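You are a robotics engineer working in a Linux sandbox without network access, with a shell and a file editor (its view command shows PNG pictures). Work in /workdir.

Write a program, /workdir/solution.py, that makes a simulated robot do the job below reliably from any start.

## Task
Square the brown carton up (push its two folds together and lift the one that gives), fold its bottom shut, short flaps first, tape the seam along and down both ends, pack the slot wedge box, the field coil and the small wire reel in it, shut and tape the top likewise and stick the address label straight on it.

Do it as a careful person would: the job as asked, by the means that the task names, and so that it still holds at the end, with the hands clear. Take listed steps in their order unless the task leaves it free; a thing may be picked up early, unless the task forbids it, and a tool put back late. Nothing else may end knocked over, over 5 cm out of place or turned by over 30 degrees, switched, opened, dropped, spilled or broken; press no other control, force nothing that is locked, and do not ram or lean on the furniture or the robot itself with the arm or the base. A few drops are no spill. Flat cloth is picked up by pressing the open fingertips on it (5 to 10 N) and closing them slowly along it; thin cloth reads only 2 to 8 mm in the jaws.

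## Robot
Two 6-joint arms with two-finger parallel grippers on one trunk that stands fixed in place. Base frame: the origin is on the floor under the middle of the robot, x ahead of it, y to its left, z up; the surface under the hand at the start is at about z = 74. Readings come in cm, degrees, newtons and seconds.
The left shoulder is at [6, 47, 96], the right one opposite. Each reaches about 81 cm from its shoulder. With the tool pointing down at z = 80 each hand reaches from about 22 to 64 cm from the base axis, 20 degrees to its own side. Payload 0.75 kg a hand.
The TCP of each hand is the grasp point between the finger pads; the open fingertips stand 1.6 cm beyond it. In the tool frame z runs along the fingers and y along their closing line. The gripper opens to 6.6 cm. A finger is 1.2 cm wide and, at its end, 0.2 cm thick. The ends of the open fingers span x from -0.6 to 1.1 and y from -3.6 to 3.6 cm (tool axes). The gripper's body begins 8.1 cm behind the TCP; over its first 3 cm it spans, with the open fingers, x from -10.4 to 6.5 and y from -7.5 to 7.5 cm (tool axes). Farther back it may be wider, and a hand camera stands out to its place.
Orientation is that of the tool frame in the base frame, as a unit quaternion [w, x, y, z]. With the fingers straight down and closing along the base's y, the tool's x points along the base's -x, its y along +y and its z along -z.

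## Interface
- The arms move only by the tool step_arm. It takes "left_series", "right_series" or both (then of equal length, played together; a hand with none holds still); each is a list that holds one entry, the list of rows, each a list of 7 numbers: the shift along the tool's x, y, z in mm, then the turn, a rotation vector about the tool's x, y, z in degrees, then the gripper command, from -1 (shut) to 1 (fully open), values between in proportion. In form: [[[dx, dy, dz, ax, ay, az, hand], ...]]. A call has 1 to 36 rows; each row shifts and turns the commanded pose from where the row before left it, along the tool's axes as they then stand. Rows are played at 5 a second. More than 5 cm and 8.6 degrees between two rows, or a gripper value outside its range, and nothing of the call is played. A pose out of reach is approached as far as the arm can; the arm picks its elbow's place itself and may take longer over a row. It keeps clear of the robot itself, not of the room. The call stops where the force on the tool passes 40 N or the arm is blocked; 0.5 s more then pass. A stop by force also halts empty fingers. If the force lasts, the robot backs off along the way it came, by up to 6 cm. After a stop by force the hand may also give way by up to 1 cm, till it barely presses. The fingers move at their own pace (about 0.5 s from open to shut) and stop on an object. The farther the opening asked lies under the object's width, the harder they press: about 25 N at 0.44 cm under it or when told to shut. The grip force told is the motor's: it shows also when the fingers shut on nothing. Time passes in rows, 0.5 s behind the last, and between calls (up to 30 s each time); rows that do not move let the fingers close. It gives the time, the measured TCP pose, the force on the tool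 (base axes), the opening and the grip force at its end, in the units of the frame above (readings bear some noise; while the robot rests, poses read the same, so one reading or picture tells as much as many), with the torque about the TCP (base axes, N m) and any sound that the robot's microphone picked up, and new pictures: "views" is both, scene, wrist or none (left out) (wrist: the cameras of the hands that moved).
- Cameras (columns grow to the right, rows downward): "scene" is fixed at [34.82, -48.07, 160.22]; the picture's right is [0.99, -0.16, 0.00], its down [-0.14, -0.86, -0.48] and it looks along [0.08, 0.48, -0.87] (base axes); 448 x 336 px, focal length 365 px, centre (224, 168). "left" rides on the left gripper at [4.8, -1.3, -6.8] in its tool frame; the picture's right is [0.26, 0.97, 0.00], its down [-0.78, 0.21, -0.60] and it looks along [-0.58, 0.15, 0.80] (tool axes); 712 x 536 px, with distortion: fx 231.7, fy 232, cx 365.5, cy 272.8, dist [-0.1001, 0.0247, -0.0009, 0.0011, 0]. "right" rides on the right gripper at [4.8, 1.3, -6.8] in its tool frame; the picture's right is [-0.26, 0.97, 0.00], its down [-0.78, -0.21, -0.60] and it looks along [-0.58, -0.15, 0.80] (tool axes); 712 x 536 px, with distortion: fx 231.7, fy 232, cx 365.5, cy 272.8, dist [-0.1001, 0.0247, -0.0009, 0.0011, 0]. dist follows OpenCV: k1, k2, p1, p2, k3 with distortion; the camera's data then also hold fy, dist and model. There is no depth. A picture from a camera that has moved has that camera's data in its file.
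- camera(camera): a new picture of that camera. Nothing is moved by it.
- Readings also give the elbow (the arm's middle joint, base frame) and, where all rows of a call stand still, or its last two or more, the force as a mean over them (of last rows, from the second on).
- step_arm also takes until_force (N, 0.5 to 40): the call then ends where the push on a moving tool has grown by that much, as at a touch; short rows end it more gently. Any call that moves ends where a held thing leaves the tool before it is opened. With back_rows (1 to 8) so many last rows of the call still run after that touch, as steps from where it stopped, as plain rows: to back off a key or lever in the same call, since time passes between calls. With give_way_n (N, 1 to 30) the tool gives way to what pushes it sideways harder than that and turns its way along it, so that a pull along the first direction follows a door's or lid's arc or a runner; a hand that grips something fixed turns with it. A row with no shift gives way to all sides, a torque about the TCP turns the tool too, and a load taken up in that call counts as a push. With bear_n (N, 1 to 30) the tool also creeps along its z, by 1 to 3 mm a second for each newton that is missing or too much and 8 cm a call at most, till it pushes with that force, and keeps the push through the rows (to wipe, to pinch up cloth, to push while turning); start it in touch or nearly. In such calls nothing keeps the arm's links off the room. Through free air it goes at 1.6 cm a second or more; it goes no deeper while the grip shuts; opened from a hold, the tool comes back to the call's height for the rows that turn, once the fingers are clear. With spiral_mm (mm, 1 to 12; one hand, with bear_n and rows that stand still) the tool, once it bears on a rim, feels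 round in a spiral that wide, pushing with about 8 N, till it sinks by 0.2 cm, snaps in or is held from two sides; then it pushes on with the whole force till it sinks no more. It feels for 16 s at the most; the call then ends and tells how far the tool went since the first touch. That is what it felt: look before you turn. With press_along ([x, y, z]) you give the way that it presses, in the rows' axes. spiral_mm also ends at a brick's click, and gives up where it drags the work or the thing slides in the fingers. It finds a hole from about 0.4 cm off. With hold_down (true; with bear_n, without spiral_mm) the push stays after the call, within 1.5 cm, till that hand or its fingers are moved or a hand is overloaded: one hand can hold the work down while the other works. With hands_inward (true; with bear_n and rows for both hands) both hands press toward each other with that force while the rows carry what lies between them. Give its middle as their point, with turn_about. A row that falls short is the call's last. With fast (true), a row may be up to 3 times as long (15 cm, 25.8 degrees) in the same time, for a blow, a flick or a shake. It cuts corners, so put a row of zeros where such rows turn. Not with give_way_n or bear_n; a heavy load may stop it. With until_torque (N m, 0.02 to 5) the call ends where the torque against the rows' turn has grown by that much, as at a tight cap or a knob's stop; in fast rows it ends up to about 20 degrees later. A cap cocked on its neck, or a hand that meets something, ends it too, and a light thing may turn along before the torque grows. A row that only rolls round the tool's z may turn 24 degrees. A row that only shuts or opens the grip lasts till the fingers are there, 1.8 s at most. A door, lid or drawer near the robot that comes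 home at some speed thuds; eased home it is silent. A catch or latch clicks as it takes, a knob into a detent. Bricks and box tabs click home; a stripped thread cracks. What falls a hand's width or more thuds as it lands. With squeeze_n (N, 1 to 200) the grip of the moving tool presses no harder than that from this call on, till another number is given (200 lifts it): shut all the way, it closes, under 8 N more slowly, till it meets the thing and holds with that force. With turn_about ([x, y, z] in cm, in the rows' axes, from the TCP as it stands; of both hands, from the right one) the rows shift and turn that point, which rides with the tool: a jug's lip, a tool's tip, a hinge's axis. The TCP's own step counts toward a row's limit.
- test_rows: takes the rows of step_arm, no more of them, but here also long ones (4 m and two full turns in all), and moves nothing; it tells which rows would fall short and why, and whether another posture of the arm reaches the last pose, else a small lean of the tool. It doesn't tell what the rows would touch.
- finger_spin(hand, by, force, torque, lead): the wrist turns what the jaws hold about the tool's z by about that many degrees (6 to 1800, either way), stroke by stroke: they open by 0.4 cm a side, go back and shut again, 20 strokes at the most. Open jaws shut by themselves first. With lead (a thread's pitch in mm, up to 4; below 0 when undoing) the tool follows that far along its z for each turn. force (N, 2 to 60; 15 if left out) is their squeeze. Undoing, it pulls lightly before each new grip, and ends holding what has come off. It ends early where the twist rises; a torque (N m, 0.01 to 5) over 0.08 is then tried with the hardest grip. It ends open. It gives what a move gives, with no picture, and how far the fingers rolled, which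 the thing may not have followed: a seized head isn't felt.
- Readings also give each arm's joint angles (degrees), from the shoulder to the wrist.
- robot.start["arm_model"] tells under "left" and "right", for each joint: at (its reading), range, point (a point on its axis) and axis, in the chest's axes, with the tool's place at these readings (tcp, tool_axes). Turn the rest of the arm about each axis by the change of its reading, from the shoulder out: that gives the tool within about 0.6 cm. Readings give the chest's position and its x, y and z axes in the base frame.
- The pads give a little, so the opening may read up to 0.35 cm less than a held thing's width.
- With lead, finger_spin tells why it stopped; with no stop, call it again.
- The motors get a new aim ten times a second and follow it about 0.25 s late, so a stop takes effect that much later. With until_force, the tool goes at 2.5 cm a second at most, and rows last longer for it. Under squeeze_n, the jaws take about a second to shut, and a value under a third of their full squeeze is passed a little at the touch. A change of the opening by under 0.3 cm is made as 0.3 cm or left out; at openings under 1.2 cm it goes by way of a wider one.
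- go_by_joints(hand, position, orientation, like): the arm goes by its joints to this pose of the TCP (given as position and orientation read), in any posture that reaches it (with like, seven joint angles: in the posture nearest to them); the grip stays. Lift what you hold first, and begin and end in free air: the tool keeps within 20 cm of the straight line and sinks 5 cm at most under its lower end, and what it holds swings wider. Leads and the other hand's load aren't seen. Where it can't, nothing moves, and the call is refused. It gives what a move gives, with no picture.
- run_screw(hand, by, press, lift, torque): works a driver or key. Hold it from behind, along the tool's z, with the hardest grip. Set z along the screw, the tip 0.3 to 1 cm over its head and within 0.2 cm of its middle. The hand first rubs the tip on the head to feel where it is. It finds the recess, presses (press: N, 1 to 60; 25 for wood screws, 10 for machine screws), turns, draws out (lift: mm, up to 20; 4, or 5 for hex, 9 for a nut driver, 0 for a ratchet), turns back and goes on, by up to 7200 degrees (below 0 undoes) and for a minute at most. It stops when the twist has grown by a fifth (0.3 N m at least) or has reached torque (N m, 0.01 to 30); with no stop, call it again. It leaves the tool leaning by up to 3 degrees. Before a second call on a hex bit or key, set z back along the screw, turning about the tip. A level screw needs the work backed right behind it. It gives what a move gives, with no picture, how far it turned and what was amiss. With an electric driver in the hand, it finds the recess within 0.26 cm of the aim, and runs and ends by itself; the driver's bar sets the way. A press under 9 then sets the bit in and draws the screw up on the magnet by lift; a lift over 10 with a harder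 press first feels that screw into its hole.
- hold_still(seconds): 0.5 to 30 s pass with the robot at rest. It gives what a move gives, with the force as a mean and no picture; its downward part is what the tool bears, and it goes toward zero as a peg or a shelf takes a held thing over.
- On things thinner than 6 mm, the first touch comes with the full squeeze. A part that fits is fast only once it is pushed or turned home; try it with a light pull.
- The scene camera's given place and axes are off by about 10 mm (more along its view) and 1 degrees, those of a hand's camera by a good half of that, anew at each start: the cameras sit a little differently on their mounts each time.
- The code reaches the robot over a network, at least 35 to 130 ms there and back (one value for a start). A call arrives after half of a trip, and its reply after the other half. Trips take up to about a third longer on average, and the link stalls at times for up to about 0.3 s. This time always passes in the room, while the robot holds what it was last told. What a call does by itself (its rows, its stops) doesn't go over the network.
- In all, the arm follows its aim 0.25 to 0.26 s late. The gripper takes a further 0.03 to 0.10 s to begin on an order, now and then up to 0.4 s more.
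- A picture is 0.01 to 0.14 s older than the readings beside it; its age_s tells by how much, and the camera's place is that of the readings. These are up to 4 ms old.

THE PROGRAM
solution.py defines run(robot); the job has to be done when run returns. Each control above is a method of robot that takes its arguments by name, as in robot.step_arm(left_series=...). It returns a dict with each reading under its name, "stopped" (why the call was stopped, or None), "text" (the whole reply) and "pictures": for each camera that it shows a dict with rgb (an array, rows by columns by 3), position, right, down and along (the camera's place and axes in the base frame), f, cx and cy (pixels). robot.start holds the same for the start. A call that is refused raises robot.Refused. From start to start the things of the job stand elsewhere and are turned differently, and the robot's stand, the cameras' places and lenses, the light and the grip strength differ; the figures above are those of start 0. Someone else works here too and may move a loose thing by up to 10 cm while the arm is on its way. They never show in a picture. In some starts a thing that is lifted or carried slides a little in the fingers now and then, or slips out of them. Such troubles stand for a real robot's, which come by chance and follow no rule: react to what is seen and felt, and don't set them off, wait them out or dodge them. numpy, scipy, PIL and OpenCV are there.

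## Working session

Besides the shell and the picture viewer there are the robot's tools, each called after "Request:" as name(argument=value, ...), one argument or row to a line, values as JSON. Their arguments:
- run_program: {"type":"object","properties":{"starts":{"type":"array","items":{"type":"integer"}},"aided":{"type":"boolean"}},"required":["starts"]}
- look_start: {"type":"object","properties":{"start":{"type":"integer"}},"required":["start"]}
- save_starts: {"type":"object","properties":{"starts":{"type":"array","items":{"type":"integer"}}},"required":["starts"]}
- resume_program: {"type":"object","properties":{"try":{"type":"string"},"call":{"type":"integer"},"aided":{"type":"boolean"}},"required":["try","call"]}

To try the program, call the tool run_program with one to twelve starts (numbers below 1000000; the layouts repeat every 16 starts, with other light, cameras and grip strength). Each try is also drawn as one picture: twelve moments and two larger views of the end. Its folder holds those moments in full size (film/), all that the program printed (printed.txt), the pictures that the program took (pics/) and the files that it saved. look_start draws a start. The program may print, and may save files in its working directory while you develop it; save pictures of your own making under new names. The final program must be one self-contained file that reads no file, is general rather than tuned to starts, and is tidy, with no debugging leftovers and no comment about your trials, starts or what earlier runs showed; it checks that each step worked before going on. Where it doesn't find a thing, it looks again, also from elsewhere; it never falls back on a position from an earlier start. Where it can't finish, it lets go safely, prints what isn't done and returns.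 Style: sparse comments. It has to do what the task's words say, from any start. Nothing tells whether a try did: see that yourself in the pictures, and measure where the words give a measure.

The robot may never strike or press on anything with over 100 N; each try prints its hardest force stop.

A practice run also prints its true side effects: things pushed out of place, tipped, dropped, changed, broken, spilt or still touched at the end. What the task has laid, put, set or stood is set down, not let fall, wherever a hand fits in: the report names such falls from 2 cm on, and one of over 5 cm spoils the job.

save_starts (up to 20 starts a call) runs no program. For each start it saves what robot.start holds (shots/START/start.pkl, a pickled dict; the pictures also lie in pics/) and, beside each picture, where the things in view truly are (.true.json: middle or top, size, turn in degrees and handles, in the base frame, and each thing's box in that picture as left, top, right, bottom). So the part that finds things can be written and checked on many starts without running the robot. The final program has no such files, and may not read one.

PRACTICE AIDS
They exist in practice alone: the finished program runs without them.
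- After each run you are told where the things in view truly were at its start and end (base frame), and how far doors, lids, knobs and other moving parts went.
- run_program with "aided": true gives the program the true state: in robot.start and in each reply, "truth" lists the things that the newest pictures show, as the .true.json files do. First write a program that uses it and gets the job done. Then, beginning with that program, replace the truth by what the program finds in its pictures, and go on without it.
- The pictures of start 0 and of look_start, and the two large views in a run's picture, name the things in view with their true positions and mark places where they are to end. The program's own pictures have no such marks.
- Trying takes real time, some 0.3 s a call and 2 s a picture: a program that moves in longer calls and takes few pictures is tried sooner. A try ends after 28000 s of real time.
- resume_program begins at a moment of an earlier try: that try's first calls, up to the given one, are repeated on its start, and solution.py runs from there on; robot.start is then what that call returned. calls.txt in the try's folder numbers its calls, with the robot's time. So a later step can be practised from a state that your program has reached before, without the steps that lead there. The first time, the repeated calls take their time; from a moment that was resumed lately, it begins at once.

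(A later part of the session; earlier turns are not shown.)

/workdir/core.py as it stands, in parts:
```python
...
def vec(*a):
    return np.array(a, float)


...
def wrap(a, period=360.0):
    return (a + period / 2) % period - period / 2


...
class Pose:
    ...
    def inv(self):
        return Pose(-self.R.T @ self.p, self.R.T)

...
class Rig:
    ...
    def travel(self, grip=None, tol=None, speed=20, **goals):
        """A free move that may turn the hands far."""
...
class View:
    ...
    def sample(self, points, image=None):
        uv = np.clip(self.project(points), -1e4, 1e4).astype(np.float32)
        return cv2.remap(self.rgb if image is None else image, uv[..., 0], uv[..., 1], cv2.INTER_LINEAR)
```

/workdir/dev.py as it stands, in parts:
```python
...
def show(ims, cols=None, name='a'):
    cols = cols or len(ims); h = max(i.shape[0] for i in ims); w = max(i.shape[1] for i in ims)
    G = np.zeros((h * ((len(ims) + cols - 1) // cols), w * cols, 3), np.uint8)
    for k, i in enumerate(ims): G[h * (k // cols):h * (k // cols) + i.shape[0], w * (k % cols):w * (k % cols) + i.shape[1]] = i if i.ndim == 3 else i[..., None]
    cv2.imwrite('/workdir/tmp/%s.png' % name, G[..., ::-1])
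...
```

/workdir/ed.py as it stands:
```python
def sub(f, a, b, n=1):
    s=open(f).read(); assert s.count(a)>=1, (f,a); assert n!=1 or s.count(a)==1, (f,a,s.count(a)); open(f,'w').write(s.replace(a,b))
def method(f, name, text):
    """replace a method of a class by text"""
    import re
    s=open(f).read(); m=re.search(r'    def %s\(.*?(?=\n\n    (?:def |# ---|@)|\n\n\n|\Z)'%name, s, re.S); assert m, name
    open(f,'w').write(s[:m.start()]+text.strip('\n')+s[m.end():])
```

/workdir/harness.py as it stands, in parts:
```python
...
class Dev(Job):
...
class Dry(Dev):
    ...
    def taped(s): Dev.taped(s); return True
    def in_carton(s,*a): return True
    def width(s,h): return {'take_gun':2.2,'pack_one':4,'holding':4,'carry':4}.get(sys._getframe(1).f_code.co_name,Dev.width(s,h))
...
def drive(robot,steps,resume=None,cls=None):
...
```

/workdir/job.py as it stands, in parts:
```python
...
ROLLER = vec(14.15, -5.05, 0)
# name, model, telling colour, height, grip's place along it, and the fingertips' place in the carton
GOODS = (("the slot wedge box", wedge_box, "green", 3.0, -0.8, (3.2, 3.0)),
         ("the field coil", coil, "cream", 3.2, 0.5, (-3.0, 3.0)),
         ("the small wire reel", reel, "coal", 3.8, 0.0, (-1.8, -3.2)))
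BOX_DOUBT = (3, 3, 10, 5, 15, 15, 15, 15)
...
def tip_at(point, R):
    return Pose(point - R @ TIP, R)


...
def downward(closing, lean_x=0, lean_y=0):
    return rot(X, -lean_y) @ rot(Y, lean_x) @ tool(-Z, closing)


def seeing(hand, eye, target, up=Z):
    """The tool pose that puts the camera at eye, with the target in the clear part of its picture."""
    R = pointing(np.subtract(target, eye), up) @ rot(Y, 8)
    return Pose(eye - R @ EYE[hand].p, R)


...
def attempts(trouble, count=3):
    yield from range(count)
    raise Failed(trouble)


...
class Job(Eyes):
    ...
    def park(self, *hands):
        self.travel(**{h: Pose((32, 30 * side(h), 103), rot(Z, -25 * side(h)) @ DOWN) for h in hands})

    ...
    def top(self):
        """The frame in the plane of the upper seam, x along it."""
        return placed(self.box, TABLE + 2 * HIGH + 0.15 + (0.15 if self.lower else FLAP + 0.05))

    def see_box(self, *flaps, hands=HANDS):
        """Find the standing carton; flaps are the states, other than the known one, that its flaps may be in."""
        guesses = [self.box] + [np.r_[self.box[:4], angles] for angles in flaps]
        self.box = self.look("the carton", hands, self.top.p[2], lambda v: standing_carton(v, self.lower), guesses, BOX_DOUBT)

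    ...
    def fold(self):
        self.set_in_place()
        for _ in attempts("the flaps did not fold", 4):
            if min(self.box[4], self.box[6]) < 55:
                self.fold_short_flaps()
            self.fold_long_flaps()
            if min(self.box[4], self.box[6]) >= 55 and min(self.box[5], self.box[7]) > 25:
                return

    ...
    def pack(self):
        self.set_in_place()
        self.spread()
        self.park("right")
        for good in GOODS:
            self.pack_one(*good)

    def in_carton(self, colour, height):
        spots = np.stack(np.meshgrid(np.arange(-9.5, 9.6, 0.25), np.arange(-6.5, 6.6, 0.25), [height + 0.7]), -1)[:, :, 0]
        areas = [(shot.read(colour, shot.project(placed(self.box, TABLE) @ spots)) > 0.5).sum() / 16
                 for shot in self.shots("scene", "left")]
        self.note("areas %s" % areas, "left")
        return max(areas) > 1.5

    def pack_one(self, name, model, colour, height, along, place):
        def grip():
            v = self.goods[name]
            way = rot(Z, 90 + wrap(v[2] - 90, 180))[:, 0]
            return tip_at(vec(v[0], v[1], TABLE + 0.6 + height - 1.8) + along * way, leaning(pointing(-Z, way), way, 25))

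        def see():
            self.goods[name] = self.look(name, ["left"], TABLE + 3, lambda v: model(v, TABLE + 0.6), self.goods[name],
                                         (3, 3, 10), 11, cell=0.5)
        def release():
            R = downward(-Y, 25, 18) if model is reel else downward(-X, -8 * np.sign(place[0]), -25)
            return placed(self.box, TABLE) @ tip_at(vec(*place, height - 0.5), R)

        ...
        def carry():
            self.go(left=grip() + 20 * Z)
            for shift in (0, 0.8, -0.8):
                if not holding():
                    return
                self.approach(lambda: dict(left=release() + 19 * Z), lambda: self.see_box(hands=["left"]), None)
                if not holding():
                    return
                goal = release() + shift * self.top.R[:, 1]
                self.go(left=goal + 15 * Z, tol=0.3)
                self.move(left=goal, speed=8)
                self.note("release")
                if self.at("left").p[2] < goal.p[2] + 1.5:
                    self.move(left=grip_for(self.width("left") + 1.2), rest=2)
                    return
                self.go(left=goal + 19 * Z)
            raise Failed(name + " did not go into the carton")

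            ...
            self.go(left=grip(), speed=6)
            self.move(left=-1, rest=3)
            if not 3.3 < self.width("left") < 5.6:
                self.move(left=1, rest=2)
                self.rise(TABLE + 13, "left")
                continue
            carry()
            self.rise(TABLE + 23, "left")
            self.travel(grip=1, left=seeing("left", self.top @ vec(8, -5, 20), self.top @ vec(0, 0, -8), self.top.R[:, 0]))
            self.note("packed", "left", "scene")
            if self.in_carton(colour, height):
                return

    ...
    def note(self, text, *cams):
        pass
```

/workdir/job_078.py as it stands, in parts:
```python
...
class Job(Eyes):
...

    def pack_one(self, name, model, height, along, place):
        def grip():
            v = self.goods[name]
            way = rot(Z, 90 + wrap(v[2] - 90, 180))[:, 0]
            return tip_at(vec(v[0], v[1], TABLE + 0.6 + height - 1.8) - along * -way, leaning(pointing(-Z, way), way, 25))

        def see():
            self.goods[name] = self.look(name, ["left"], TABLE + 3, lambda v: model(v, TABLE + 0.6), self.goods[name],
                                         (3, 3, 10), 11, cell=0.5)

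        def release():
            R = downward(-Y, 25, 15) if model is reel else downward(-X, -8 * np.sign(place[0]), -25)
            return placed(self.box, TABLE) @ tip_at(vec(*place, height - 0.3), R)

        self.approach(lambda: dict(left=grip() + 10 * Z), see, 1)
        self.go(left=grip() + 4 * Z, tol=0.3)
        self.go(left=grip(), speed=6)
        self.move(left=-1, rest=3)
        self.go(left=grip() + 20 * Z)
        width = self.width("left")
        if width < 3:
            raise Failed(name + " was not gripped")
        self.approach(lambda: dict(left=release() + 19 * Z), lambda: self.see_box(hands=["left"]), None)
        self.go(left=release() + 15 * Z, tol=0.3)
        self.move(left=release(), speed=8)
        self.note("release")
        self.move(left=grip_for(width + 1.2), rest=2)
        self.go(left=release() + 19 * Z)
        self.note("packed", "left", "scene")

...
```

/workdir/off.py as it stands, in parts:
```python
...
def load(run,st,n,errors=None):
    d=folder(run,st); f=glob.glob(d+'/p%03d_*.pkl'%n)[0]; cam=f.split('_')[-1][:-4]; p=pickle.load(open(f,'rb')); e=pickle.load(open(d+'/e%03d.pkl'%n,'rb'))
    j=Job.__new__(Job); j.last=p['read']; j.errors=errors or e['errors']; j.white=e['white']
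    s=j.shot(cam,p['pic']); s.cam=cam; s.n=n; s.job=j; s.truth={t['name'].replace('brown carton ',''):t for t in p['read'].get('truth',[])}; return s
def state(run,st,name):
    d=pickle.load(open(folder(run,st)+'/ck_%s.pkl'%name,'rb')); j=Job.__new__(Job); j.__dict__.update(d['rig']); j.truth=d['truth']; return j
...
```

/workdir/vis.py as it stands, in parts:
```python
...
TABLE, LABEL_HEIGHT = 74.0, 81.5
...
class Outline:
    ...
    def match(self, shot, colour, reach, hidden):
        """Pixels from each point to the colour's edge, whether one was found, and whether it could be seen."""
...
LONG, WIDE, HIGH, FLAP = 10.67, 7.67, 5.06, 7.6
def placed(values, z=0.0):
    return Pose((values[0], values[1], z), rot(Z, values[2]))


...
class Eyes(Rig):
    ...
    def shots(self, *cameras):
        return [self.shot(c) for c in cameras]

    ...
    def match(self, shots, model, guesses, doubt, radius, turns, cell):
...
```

View /workdir/tmp/a.png

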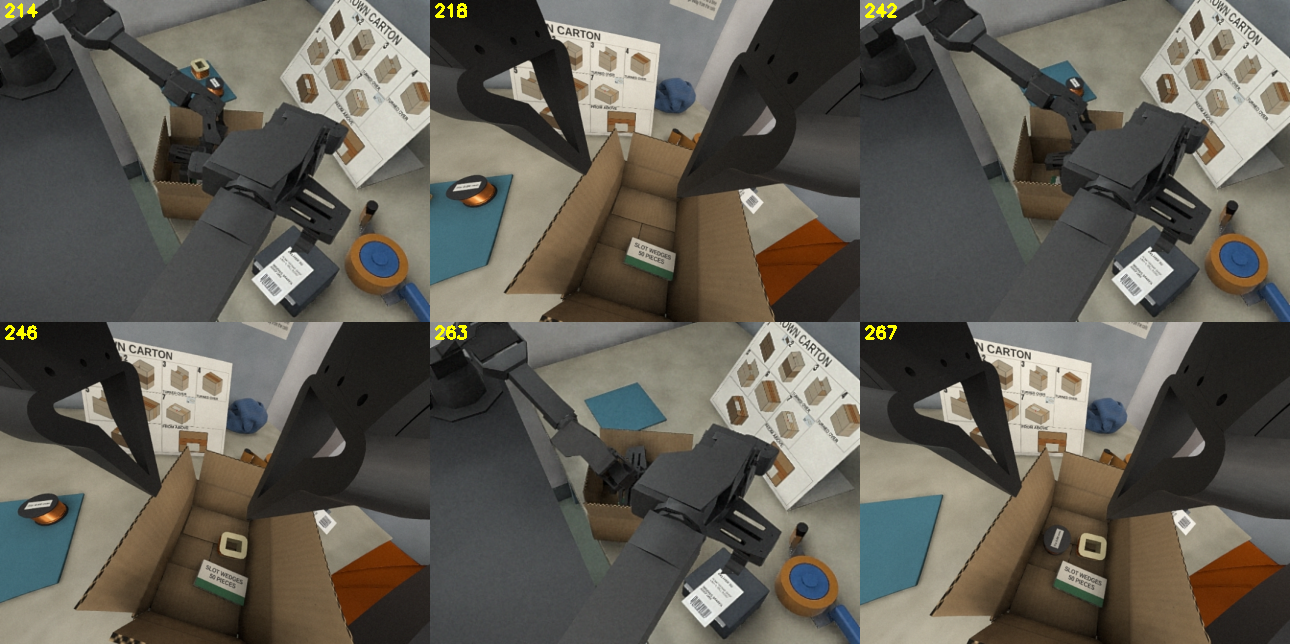

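```bash
cd /workdir; python3 - <<'EOF'
from off import *
j=state(80,23,'pack2')
ims=[]
for n in (221,249,270):
    s=load(80,23,n); print(n,s.cam)
    s.job.report=lambda *a:0
    for name,model,col,h,al,place in GOODS:
        B=placed(j.box); g=vec(*(B@vec(*place,0))[:2], j.box[2]+(90 if model is not reel else 0))
        m=lambda v: model(v,TABLE+0.6)
        t=time.time(); f=s.job.match([s],m,g,(3,3,10),7,range(-90,90,10),.5)
        print('  ',name,f1(B.inv()@vec(*f.values[:2],0)),'%.0f'%wrap(f.values[2]-g[2]),'grade %.2f'%f.grade,f.count,'%.1fs'%(time.time()-t))
    spots = np.stack(np.meshgrid(np.arange(-9.5, 9.6, 0.25), np.arange(-6.5, 6.6, 0.25), [4.5]), -1)[:, :, 0]
    ims+= [cv2.resize(s.sample(placed(j.box,TABLE)@spots),None,fx=4,fy=4), cv2.resize((255*s.sample(placed(j.box,TABLE)@spots,s.map('coal'))).astype(np.uint8),None,fx=4,fy=4)]
show(ims,2)
EOF
```

```text
221 left
   the slot wedge box [3.5 2.7 0.0] -3 grade 0.78 43 0.1s
   the field coil [3.5 1.2 0.0] 0 grade 0.00 0 0.0s
   the small wire reel [3.4 -0.4 0.0] 57 grade 0.24 12 0.0s
249 left
   the slot wedge box [4.0 2.8 0.0] -6 grade 0.78 43 0.1s
   the field coil [-2.7 3.5 0.0] 2 grade 1.00 38 0.0s
   the small wire reel [3.5 -0.8 0.0] 40 grade 0.22 11 0.0s
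270 left
   the slot wedge box [4.1 2.8 0.0] -6 grade 0.76 41 0.1s
   the field coil [-2.6 3.5 0.0] 3 grade 1.00 38 0.0s
   the small wire reel [-1.9 -3.6 0.0] -2 grade 0.66 33 0.0s
```

View /workdir/tmp/a.png

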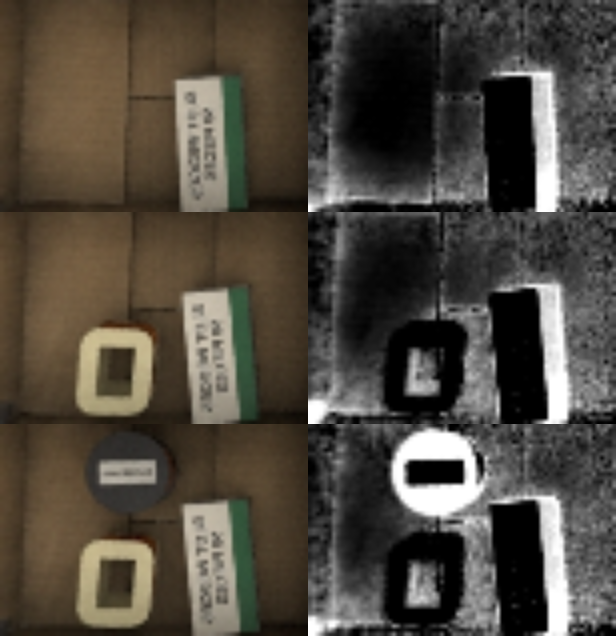

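```bash
cd /workdir; python3 - <<'EOF'
from ed import *
sub('job.py','''# name, model, telling colour, height, grip's place along it, and the fingertips' place in the carton
GOODS = (("the slot wedge box", wedge_box, "green", 3.0, -0.8, (3.2, 3.0)),
         ("the field coil", coil, "cream", 3.2, 0.5, (-3.0, 3.0)),
         ("the small wire reel", reel, "coal", 3.8, 0.0, (-1.8, -3.2)))''','''# name, model, height, grip's place along it, and the fingertips' place in the carton, clear of the short flaps' swing
GOODS = (("the slot wedge box", wedge_box, 3.0, -0.8, (2.5, 3.2, 2.0)),
         ("the field coil", coil, 3.2, 0.5, (-2.8, 3.0, 2.3)),
         ("the small wire reel", reel, 3.8, 0.0, (-1.4, -3.3, 3.3)))''')
method('job.py','in_carton','''
    def in_carton(self, model):
        self.travel(grip=1, left=seeing("left", self.top @ vec(8, -5, 20), self.top @ vec(0, 0, -8), self.top.R[:, 0]))
        fit = self.match(self.shots("left"), lambda v: model(v, TABLE + 0.6), self.box[:3], (3, 3, 10), 8, range(-90, 90, 10), 0.5)
        self.note("packed")
        return fit.grade > 0.45 and fit.count > 15 and np.all(np.abs(placed(self.box).inv() @ vec(*fit.values[:2], 0)) < (LONG, WIDE, 1))
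''')
sub('job.py','def pack_one(self, name, model, colour, height, along, place):','def pack_one(self, name, model, height, along, place):')
sub('job.py','''downward(-X, -8 * np.sign(place[0]), -25)
            return placed(self.box, TABLE) @ tip_at(vec(*place, height - 0.5), R)''','''downward(-X, -4 * np.sign(place[0]), -25)
            return placed(self.box, TABLE) @ tip_at(vec(*place), R)''')
sub('job.py','self.see_box(hands=["left"])','self.see_box(hands=["right"])')
sub('job.py','self.width("left") + 1.2','self.width("left") + 0.9')
sub('job.py','''            self.travel(grip=1, left=seeing("left", self.top @ vec(8, -5, 20), self.top @ vec(0, 0, -8), self.top.R[:, 0]))
            self.note("packed", "left", "scene")
            if self.in_carton(colour, height):''','''            if self.in_carton(model):''')
sub('job.py','''        self.park("right")
        for good''','''        self.travel(right=seeing("right", self.top.p + (10, -34, 22), self.top.p, -Y))
        for good''')
sub('job.py','attempts("the flaps did not fold", 4)','attempts("the flaps did not fold")')
sub('harness.py',"def in_carton(s,*a): return True","def in_carton(s,*a): Dev.in_carton(s,*a); return True")
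EOF
cat > exp.py <<'EOF'
from harness import *
ALL=['survey','make_room','square_up','stand_up','set_in_place','fold','tape','turn_over','stand_up','pack','fold','tape','label']
def run(robot): drive(robot, ALL)
EOF
python3 dry.py 8; PIV=-19 python3 dry.py 5
```

```text
dry ok: calls 300 rows 2087
dry ok: calls 300 rows 2085DRY call 1 left room/pos/q 49.27050438009505 [41.7 31.1 98.5] [23.   7.1 95.6  2.  76.7 22.5] jump 2 q2 -13
DRY call 1 left room/pos/q 42.918327215120144 [ 39.2  24.8 101.8] [32.8  7.6 88.6  1.9 83.1 32.2] jump 2 q2 -13
```

Request:
run_program(
  starts=[28,29,30,31,32,33,34,35,36,37,38,39],
  aided=true,
)

```text
start 28: the program ran to its end; ended at 667 s after 450 calls; force stops 0; side effects: none; picture: runs/081_start28/film.png
truly, at the start (base frame, cm): brown carton middle [42.1, 7.0, 74.2], turned -70.0 degrees; slot wedge box middle [41.7, 33.4, 76.1], turned -77.0 degrees; brown carton inside top [37.9, 5.5, 81.8], turned -70.0 degrees; field coil middle [49.4, 40.0, 76.2], turned -77.0 degrees; small wire reel middle [51.5, 30.5, 76.5], turned -77.0 degrees; address label middle [34.7, -29.2, 81.5], turned -90.0 degrees; packing board middle [46.3, 34.4, 74.3], turned -77.0 degrees; brown carton left wall middle [41.1, 9.8, 74.8], turned to 2.0 degrees (shut 90.0, open 0.0); brown carton back bottom flap middle [38.8, -10.1, 75.1], turned to 0.0 degrees (shut 90.0, open 0.0); brown carton left top flap middle [49.1, 12.7, 74.8], turned to 0.0 degrees (shut 90.0, open 0.0); brown carton front bottom flap middle [33.8, 4.0, 74.2], turned to 0.0 degrees (shut 90.0, open 0.0); brown carton left bottom flap middle [33.1, 7.0, 74.8], turned to 0.0 degrees (shut 90.0, open 0.0); brown carton front top flap middle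 [50.5, 10.0, 74.2], turned to 0.0 degrees (shut 90.0, open 0.0); brown carton back wall middle [47.2, -7.1, 75.1], turned to 178.0 degrees (shut 90.0, open 0.0); label feeder middle [38.0, -29.2, 77.7], turned -90.0 degrees; brown carton back top flap middle [55.6, -4.1, 75.1], turned to 0.0 degrees (shut 90.0, open 0.0)
truly, at the end (base frame, cm): brown carton middle [39.7, 0.6, 79.2], turned -33.0 degrees; address label middle [34.5, -9.1, 84.6], turned -122.0 degrees; label feeder middle [38.1, -29.1, 77.7], turned -90.0 degrees; brown carton back top flap middle [33.7, -9.2, 84.3], turned to 90.5 degrees (shut 90.0, open 0.0); brown carton right top flap middle [41.4, -9.7, 83.7], turned to 92.9 degrees (shut 90.0, open 0.0); brown carton back wall middle [31.6, -12.5, 79.2], turned to 91.2 degrees (shut 90.0, open 0.0); brown carton right wall middle [44.6, -11.7, 79.2], turned to 88.8 degrees (shut 90.0, open 0.0); packing board middle [46.4, 34.4, 74.3], turned -77.0 degrees; brown carton front top flap middle [37.6, -2.6, 84.3], turned to 90.4 degrees (shut 90.0, open 0.0); brown carton left top flap middle [29.9, -2.1, 83.7], turned to 93.1 degrees (shut 90.0, open 0.0); blue tape gun middle [55.4, -37.6, 76.9], turned 94.0 degrees; brown carton left wall middle [26.6, -0.1, 79.2], turned to 88.8 degrees (shut 90.0, open 0.0)
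truly, parts that move: brown carton left wall turns from 90 (shut) to 0 (open) degrees: 2 at the start, 2 to 135 on the way, 88.8 at the end; brown carton back bottom flap turns from 90 (shut) to 0 (open) degrees: 0 at the start, -1.5 to 90.4 on the way, 90 at the end; brown carton left top flap turns from 90 (shut) to 0 (open) degrees: 0 at the start, 0 to 168.7 on the way, 93.1 at the end; brown carton front bottom flap turns from 90 (shut) to 0 (open) degrees: 0 at the start, -1.5 to 90.5 on the way, 90.2 at the end; brown carton left bottom flap turns from 90 (shut) to 0 (open) degrees: 0 at the start, -1 to 168.7 on the way, 89.9 at the end; brown carton front top flap turns from 90 (shut) to 0 (open) degrees: 0 at the start, -33.4 to 90.5 on the way, 90.4 at the end; brown carton back wall turns from 90 (shut) to 0 (open) degrees: 178 at the start, 45 to 178 on the way, 91.2 at the end; brown carton back top flap turns from 90 (shut) to 0 (open) degrees: 0 at the start, -38.6 to 90.6 on the way, 90.5 at the end

start 29: the program ran to its end; ended at 708 s after 467 calls; force stops 0; side effects: none; picture: runs/081_start29/film.png
truly, at the start (base frame, cm): brown carton middle [44.2, 6.5, 74.2], turned -95.0 degrees; slot wedge box middle [41.1, 31.1, 76.1], turned -72.0 degrees; brown carton inside top [39.8, 6.8, 81.8], turned -95.0 degrees; field coil middle [48.1, 38.5, 76.2], turned -72.0 degrees; small wire reel middle [51.2, 29.2, 76.5], turned -72.0 degrees; address label middle [34.0, -30.5, 81.5], turned -77.0 degrees; brown carton back bottom flap middle [34.2, -7.8, 75.1], turned to 0.0 degrees (shut 90.0, open 0.0); brown carton back wall middle [43.0, -8.5, 75.1], turned to 178.0 degrees (shut 90.0, open 0.0); brown carton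 front bottom flap middle [35.4, 7.2, 74.2], turned to 0.0 degrees (shut 90.0, open 0.0); brown carton left bottom flap middle [36.0, 10.2, 74.8], turned to 0.0 degrees (shut 90.0, open 0.0); brown carton right wall middle [42.8, -11.5, 74.4], turned to 2.0 degrees (shut 90.0, open 0.0); brown carton left wall middle [44.4, 9.5, 74.8], turned to 2.0 degrees (shut 90.0, open 0.0); packing board middle [45.7, 32.6, 74.3], turned -72.0 degrees; brown carton back top flap middle [51.9, -9.2, 75.1], turned to 0.0 degrees (shut 90.0, open 0.0); label feeder middle [37.2, -29.7, 77.7], turned -77.0 degrees; brown carton front top flap middle [53.1, 5.8, 74.2], turned to 0.0 degrees (shut 90.0, open 0.0)
truly, at the end (base frame, cm): brown carton middle [40.0, 0.6, 79.2], turned -33.0 degrees; address label middle [34.8, -9.2, 84.5], turned -124.0 degrees; label feeder middle [37.2, -29.7, 77.7], turned -77.0 degrees; brown carton back top flap middle [34.1, -9.4, 84.3], turned to 90.4 degrees (shut 90.0, open 0.0); brown carton right top flap middle [41.7, -9.9, 83.7], turned to 93.1 degrees (shut 90.0, open 0.0); brown carton back wall middle [32.0, -12.6, 79.2], turned to 92.1 degrees (shut 90.0, open 0.0); packing board middle [45.7, 32.6, 74.3], turned -72.0 degrees; brown carton right wall middle [44.9, -11.9, 79.2], turned to 87.9 degrees (shut 90.0, open 0.0); brown carton front top flap middle [37.9, -2.6, 84.3], turned to 90.4 degrees (shut 90.0, open 0.0); brown carton left top flap middle [30.3, -2.2, 83.7], turned to 93.5 degrees (shut 90.0, open 0.0); blue tape gun middle [55.4, -35.8, 76.9], turned 86.0 degrees; brown carton left wall middle [27.0, -0.2, 79.2], turned to 87.9 degrees (shut 90.0, open 0.0)
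truly, parts that move: brown carton back bottom flap turns from 90 (shut) to 0 (open) degrees: 0 at the start, -1.5 to 90.3 on the way, 90 at the end; brown carton back wall turns from 90 (shut) to 0 (open) degrees: 178 at the start, 45 to 178 on the way, 92.1 at the end; brown carton front bottom flap turns from 90 (shut) to 0 (open) degrees: 0 at the start, -1.5 to 90.3 on the way, 90.1 at the end; brown carton left bottom flap turns from 90 (shut) to 0 (open) degrees: 0 at the start, -1.2 to 168.9 on the way, 89.8 at the end; brown carton right wall turns from 90 (shut) to 0 (open) degrees: 2 at the start, 2 to 135 on the way, 87.9 at the end; brown carton left wall turns from 90 (shut) to 0 (open) degrees: 2 at the start, 2 to 135 on the way, 87.9 at the end; brown carton back top flap turns from 90 (shut) to 0 (open) degrees: 0 at the start, -38.6 to 90.5 on the way, 90.4 at the end; brown carton front top flap turns from 90 (shut) to 0 (open) degrees: 0 at the start, -37.9 to 90.5 on the way, 90.4 at the end

start 30: the program ran to its end; ended at 694 s after 459 calls; force stops 0; side effects: pk gun is still touched; picture: runs/081_start30/film.png
truly, at the start (base frame, cm): brown carton middle [44.7, 8.4, 74.2], turned -94.0 degrees; slot wedge box middle [42.9, 34.4, 76.1], turned -106.0 degrees; brown carton inside top [40.2, 8.7, 81.8], turned -94.0 degrees; field coil middle [52.8, 36.6, 76.2], turned -106.0 degrees; small wire reel middle [50.2, 27.1, 76.5], turned -106.0 degrees; address label middle [36.8, -32.1, 81.5], turned -109.0 degrees; packing board middle [47.5, 33.1, 74.3], turned -106.0 degrees; brown carton back bottom flap middle [34.7, -5.9, 75.1], turned to 0.0 degrees (shut 90.0, open 0.0); brown carton front bottom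 flap middle [35.8, 9.0, 74.2], turned to 0.0 degrees (shut 90.0, open 0.0); brown carton left bottom flap middle [36.4, 12.0, 74.8], turned to 0.0 degrees (shut 90.0, open 0.0); brown carton back wall middle [43.5, -6.6, 75.1], turned to 178.0 degrees (shut 90.0, open 0.0); brown carton left wall middle [44.9, 11.4, 74.8], turned to 2.0 degrees (shut 90.0, open 0.0); brown carton left top flap middle [53.4, 10.7, 74.8], turned to 0.0 degrees (shut 90.0, open 0.0); brown carton back top flap middle [52.4, -7.3, 75.1], turned to 0.0 degrees (shut 90.0, open 0.0); brown carton front top flap middle [53.5, 7.7, 74.2], turned to 0.0 degrees (shut 90.0, open 0.0); label feeder middle [40.0, -33.2, 77.7], turned -109.0 degrees
truly, at the end (base frame, cm): brown carton middle [40.0, 0.7, 79.2], turned -33.0 degrees; address label middle [36.8, -32.1, 81.5], turned -109.0 degrees; blue tape gun middle [58.9, -38.9, 82.1], turned 93.0 degrees; brown carton left wall middle [27.0, -0.2, 79.2], turned to 88.3 degrees (shut 90.0, open 0.0); brown carton left top flap middle [30.3, -2.1, 83.7], turned to 92.6 degrees (shut 90.0, open 0.0); brown carton front top flap middle [37.9, -2.5, 84.3], turned to 90.4 degrees (shut 90.0, open 0.0); brown carton back top flap middle [34.1, -9.3, 84.3], turned to 90.2 degrees (shut 90.0, open 0.0); label feeder middle [40.0, -33.2, 77.7], turned -109.0 degrees; brown carton back wall middle [32.0, -12.5, 79.2], turned to 91.7 degrees (shut 90.0, open 0.0); brown carton right top flap middle [41.7, -9.7, 83.8], turned to 91.0 degrees (shut 90.0, open 0.0); packing board middle [47.5, 33.1, 74.3], turned -106.0 degrees; blue work t-shirt middle [91.8, -39.1, 78.6], its own corners (two of the hem, then the upper outer ends) [[101.7, -43.4,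 74.2], [98.5, -41.6, 74.1], [101.5, -35.2, 77.0], [101.5, -36.6, 74.4]], the middle of its top edge [86.0, -36.9, 81.8], 12% lying open; brown carton right wall middle [45.0, -11.7, 79.2], turned to 88.3 degrees (shut 90.0, open 0.0)
truly, parts that move: brown carton back bottom flap turns from 90 (shut) to 0 (open) degrees: 0 at the start, -2.2 to 90.4 on the way, 90 at the end; brown carton front bottom flap turns from 90 (shut) to 0 (open) degrees: 0 at the start, -1.5 to 90.4 on the way, 90.1 at the end; brown carton left bottom flap turns from 90 (shut) to 0 (open) degrees: 0 at the start, -1.7 to 168.1 on the way, 89.8 at the end; brown carton back wall turns from 90 (shut) to 0 (open) degrees: 178 at the start, 45 to 178 on the way, 91.7 at the end; brown carton left wall turns from 90 (shut) to 0 (open) degrees: 2 at the start, 2 to 135 on the way, 88.3 at the end; brown carton left top flap turns from 90 (shut) to 0 (open) degrees: 0 at the start, 0 to 169.4 on the way, 92.6 at the end; brown carton back top flap turns from 90 (shut) to 0 (open) degrees: 0 at the start, -37.6 to 90.4 on the way, 90.2 at the end; brown carton front top flap turns from 90 (shut) to 0 (open) degrees: 0 at the start, -41.5 to 90.4 on the way, 90.4 at the end

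start 31: the program ran to its end; ended at 759 s after 495 calls; force stops 0; side effects: none; picture: runs/081_start31/film.png
truly, at the start (base frame, cm): brown carton middle [42.4, 6.6, 74.2], turned -88.0 degrees; slot wedge box middle [40.8, 29.5, 76.1], turned -78.0 degrees; brown carton inside top [38.0, 6.5, 81.8], turned -88.0 degrees; field coil middle [48.6, 36.1, 76.2], turned -78.0 degrees; small wire reel middle [50.6, 26.5, 76.5], turned -78.0 degrees; address label middle [36.8, -28.8, 81.5], turned -102.0 degrees; brown carton back bottom flap middle [34.0, -8.6, 75.1], turned to 0.0 degrees (shut 90.0, open 0.0); brown carton back wall middle [42.9, -8.4, 75.1], turned to 178.0 degrees (shut 90.0, open 0.0); brown carton front bottom flap middle [33.6, 6.3, 74.2], turned to 0.0 degrees (shut 90.0, open 0.0); packing board middle [45.5, 30.5, 74.3], turned -78.0 degrees; brown carton left bottom flap middle [33.9, 9.4, 74.8], turned to 0.0 degrees (shut 90.0, open 0.0); brown carton left wall middle [42.3, 9.6, 74.8], turned to 2.0 degrees (shut 90.0, open 0.0); brown carton back top flap middle [51.7, -8.1, 75.1], turned to 0.0 degrees (shut 90.0, open 0.0); brown carton front top flap middle [51.3, 6.8, 74.2], turned to 0.0 degrees (shut 90.0, open 0.0); brown carton left top flap middle [50.8, 9.8, 74.8], turned to 0.0 degrees (shut 90.0, open 0.0); label feeder middle [40.1, -29.5, 77.7], turned -102.0 degrees
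truly, at the end (base frame, cm): brown carton middle [39.9, 0.4, 79.2], turned -32.0 degrees; address label middle [35.0, -9.4, 84.5], turned -121.0 degrees; brown carton left top flap middle [30.2, -2.5, 83.8], turned to 91.8 degrees (shut 90.0, open 0.0); brown carton back top flap middle [34.1, -9.6, 84.3], turned to 90.4 degrees (shut 90.0, open 0.0); brown carton front top flap middle [37.8, -2.9, 84.3], turned to 90.3 degrees (shut 90.0, open 0.0); brown carton left wall middle [26.9, -0.5, 79.2], turned to 88.2 degrees (shut 90.0, open 0.0); brown carton back wall middle [32.0, -12.9, 79.2], turned to 91.8 degrees (shut 90.0, open 0.0); brown carton right top flap middle [41.7, -10.0, 83.8], turned to 91.1 degrees (shut 90.0, open 0.0); brown carton left bottom flap middle [30.2, -2.5, 74.5], turned to 89.7 degrees (shut 90.0, open 0.0); brown carton right wall middle [45.0, -12.0, 79.2], turned to 88.2 degrees (shut 90.0, open 0.0); packing board middle [45.5, 30.5, 74.3], turned -78.0 degrees; label feeder middle [40.2, -29.4, 77.7], turned -103.0 degrees
truly, parts that move: brown carton back bottom flap turns from 90 (shut) to 0 (open) degrees: 0 at the start, -1.3 to 90.4 on the way, 90 at the end; brown carton back wall turns from 90 (shut) to 0 (open) degrees: 178 at the start, 45 to 178 on the way, 91.8 at the end; brown carton front bottom flap turns from 90 (shut) to 0 (open) degrees: 0 at the start, -1.5 to 90.5 on the way, 90.2 at the end; brown carton left bottom flap turns from 90 (shut) to 0 (open) degrees: 0 at the start, -2.2 to 169.5 on the way, 89.7 at the end; brown carton left wall turns from 90 (shut) to 0 (open) degrees: 2 at the start, 2 to 135 on the way, 88.2 at the end; brown carton back top flap turns from 90 (shut) to 0 (open) degrees: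 0 at the start, -38.5 to 90.4 on the way, 90.4 at the end; brown carton front top flap turns from 90 (shut) to 0 (open) degrees: 0 at the start, -36.4 to 90.4 on the way, 90.3 at the end; brown carton left top flap turns from 90 (shut) to 0 (open) degrees: 0 at the start, 0 to 169.6 on the way, 91.8 at the end

start 32: the program ran to its end; ended at 174 s after 123 calls; force stops 0; side effects: none; picture: runs/081_start32/film.png
truly, at the start (base frame, cm): brown carton middle [41.8, 6.2, 74.2], turned -72.0 degrees; slot wedge box middle [42.2, 31.7, 76.1], turned -101.0 degrees; brown carton inside top [37.5, 4.9, 81.8], turned -72.0 degrees; field coil middle [51.9, 34.7, 76.2], turned -101.0 degrees; small wire reel middle [50.1, 25.1, 76.5], turned -101.0 degrees; address label middle [34.2, -33.2, 81.5], turned -80.0 degrees; brown carton back bottom flap middle [38.0, -10.8, 75.1], turned to 0.0 degrees (shut 90.0, open 0.0); packing board middle [46.9, 30.8, 74.3], turned -101.0 degrees; brown carton left wall middle [40.8, 9.1, 74.8], turned to 2.0 degrees (shut 90.0, open 0.0); brown carton back wall middle [46.4, -8.0, 75.1], turned to 178.0 degrees (shut 90.0, open 0.0); brown carton front bottom flap middle [33.3, 3.5, 74.2], turned to 0.0 degrees (shut 90.0, open 0.0); brown carton left top flap middle [48.9, 11.8, 74.8], turned to 0.0 degrees (shut 90.0, open 0.0); brown carton left bottom flap middle [32.8, 6.5, 74.8], turned to 0.0 degrees (shut 90.0, open 0.0); brown carton front top flap middle [50.2, 9.0, 74.2], turned to 0.0 degrees (shut 90.0, open 0.0); brown carton back top flap middle [54.9, -5.2, 75.1], turned to 0.0 degrees (shut 90.0, open 0.0); label feeder middle [37.4, -32.7, 77.7], turned -80.0 degrees
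truly, at the end (base frame, cm): brown carton middle [31.9, -11.5, 86.6], turned -31.0 degrees; slot wedge box middle [42.2, 31.6, 76.1], turned -100.0 degrees; brown carton inside top [35.8, -4.9, 91.1], turned -31.0 degrees; field coil middle [51.9, 34.7, 76.2], turned -101.0 degrees; small wire reel middle [50.1, 25.1, 76.5], turned -101.0 degrees; address label middle [34.2, -33.2, 81.5], turned -80.0 degrees; brown carton back bottom flap middle [38.9, -0.9, 94.4], turned to 45.1 degrees (shut 90.0, open 0.0); brown carton back wall middle [40.2, 1.4, 86.6], turned to 92.5 degrees (shut 90.0, open 0.0); brown carton right bottom flap middle [42.0, -8.4, 91.1], turned to 92.7 degrees (shut 90.0, open 0.0); brown carton left bottom flap middle [30.1, -1.6, 91.1], turned to 93.8 degrees (shut 90.0, open 0.0); brown carton front bottom flap middle [33.3, -9.1, 94.4], turned to 45.7 degrees (shut 90.0, open 0.0); label feeder middle [37.4, -32.7, 77.7], turned -80.0 degrees; blue tape gun middle [54.5, -35.5, 76.9], turned 87.0 degrees; brown carton right wall middle [45.3, -10.5, 86.6], turned to 87.5 degrees (shut 90.0, open 0.0); brown carton left wall middle [26.9, 0.5, 86.6], turned to 87.5 degrees (shut 90.0, open 0.0); brown carton back top flap middle [40.2, 1.3, 77.8], turned to 1.4 degrees (shut 90.0, open 0.0)
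truly, parts that move: brown carton back bottom flap turns from 90 (shut) to 0 (open) degrees: 0 at the start, -1.5 to 90.4 on the way, 45.1 at the end; brown carton left wall turns from 90 (shut) to 0 (open) degrees: 2 at the start, 2 to 135 on the way, 87.5 at the end; brown carton back wall turns from 90 (shut) to 0 (open) degrees: 178 at the start, 45 to 178 on the way, 92.5 at the end; brown carton front bottom flap turns from 90 (shut) to 0 (open) degrees: 0 at the start, -1.5 to 90.4 on the way, 45.7 at the end; brown carton left top flap turns from 90 (shut) to 0 (open) degrees: 0 at the start, 0 to 0 on the way, 0 at the end; brown carton left bottom flap turns from 90 (shut) to 0 (open) degrees: 0 at the start, -1.9 to 167.6 on the way, 93.8 at the end; brown carton front top flap turns from 90 (shut) to 0 (open) degrees: 0 at the start, -4.2 to 0.5 on the way, -0.1 at the end; brown carton back top flap turns from 90 (shut) to 0 (open) degrees: 0 at the start, -0.5 to 6.5 on the way, 1.4 at the end

start 33: the program ran to its end; ended at 387 s after 285 calls; force stops 0; side effects: none; picture: runs/081_start33/film.png
truly, at the start (base frame, cm): brown carton middle [42.4, 7.5, 74.2], turned -103.0 degrees; slot wedge box middle [43.6, 32.5, 76.1], turned -88.0 degrees; brown carton inside top [38.1, 8.5, 81.8], turned -103.0 degrees; field coil middle [52.4, 37.6, 76.2], turned -88.0 degrees; small wire reel middle [52.7, 27.9, 76.5], turned -88.0 degrees; address label middle [36.6, -31.2, 81.5], turned -101.0 degrees; packing board middle [48.4, 32.7, 74.3], turned -88.0 degrees; brown carton back bottom flap middle [30.3, -5.0, 75.1], turned to 0.0 degrees (shut 90.0, open 0.0); brown carton back wall middle [38.9, -7.1, 75.1],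 turned to 178.0 degrees (shut 90.0, open 0.0); brown carton left bottom flap middle [34.8, 12.4, 74.8], turned to 0.0 degrees (shut 90.0, open 0.0); brown carton front bottom flap middle [33.8, 9.5, 74.2], turned to 0.0 degrees (shut 90.0, open 0.0); brown carton left wall middle [43.1, 10.4, 74.8], turned to 2.0 degrees (shut 90.0, open 0.0); brown carton back top flap middle [47.6, -9.2, 75.1], turned to 0.0 degrees (shut 90.0, open 0.0); brown carton left top flap middle [51.4, 8.4, 74.8], turned to 0.0 degrees (shut 90.0, open 0.0); brown carton front top flap middle [51.0, 5.4, 74.2], turned to 0.0 degrees (shut 90.0, open 0.0); label feeder middle [39.8, -31.8, 77.7], turned -101.0 degrees
truly, at the end (base frame, cm): brown carton middle [39.4, 1.4, 79.2], turned -34.0 degrees; slot wedge box middle [32.0, -5.7, 76.2], turned -123.0 degrees; field coil middle [35.9, -9.6, 76.3], turned -121.0 degrees; small wire reel middle [52.8, 27.8, 76.5], turned -88.0 degrees; address label middle [36.6, -31.2, 81.5], turned -101.0 degrees; packing board middle [48.4, 32.7, 74.3], turned -88.0 degrees; brown carton right top flap middle [44.4, -11.1, 87.7], turned to -0.9 degrees (shut 90.0, open 0.0); label feeder middle [39.8, -31.8, 77.7], turned -101.0 degrees; brown carton back top flap middle [30.9, -12.4, 88.0], turned to -13.7 degrees (shut 90.0, open 0.0); blue tape gun middle [57.1, -37.7, 76.9], turned 88.0 degrees; brown carton right wall middle [44.3, -11.0, 79.2], turned to 87.6 degrees (shut 90.0, open 0.0); brown carton back wall middle [31.4, -11.7, 79.2], turned to 92.4 degrees (shut 90.0, open 0.0); brown carton front top flap middle [39.9, 2.1, 88.0], turned to -12.6 degrees (shut 90.0, open 0.0); brown carton right bottom flap middle [41.1, -9.0, 74.6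], turned to 89.9 degrees (shut 90.0, open 0.0); brown carton back bottom flap middle [33.5, -8.5, 74.2], turned to 90.1 degrees (shut 90.0, open 0.0); brown carton left top flap middle [26.5, 0.7, 87.7], turned to 0.4 degrees (shut 90.0, open 0.0)
truly, parts that move: brown carton back bottom flap turns from 90 (shut) to 0 (open) degrees: 0 at the start, -1.4 to 90.3 on the way, 90.1 at the end; brown carton back wall turns from 90 (shut) to 0 (open) degrees: 178 at the start, 45 to 178 on the way, 92.4 at the end; brown carton left bottom flap turns from 90 (shut) to 0 (open) degrees: 0 at the start, -2.6 to 166.4 on the way, 89.9 at the end; brown carton front bottom flap turns from 90 (shut) to 0 (open) degrees: 0 at the start, -0.8 to 90.3 on the way, 90.2 at the end; brown carton left wall turns from 90 (shut) to 0 (open) degrees: 2 at the start, 2 to 135 on the way, 87.6 at the end; brown carton back top flap turns from 90 (shut) to 0 (open) degrees: 0 at the start, -34.1 to 8.2 on the way, -13.7 at the end; brown carton left top flap turns from 90 (shut) to 0 (open) degrees: 0 at the start, 0 to 0.7 on the way, 0.4 at the end; brown carton front top flap turns from 90 (shut) to 0 (open) degrees: 0 at the start, -32.1 to 1.1 on the way, -12.6 at the end

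start 34: the program ran to its end; ended at 204 s after 147 calls; force stops 0; side effects: pk gun is still touched; picture: runs/081_start34/film.png
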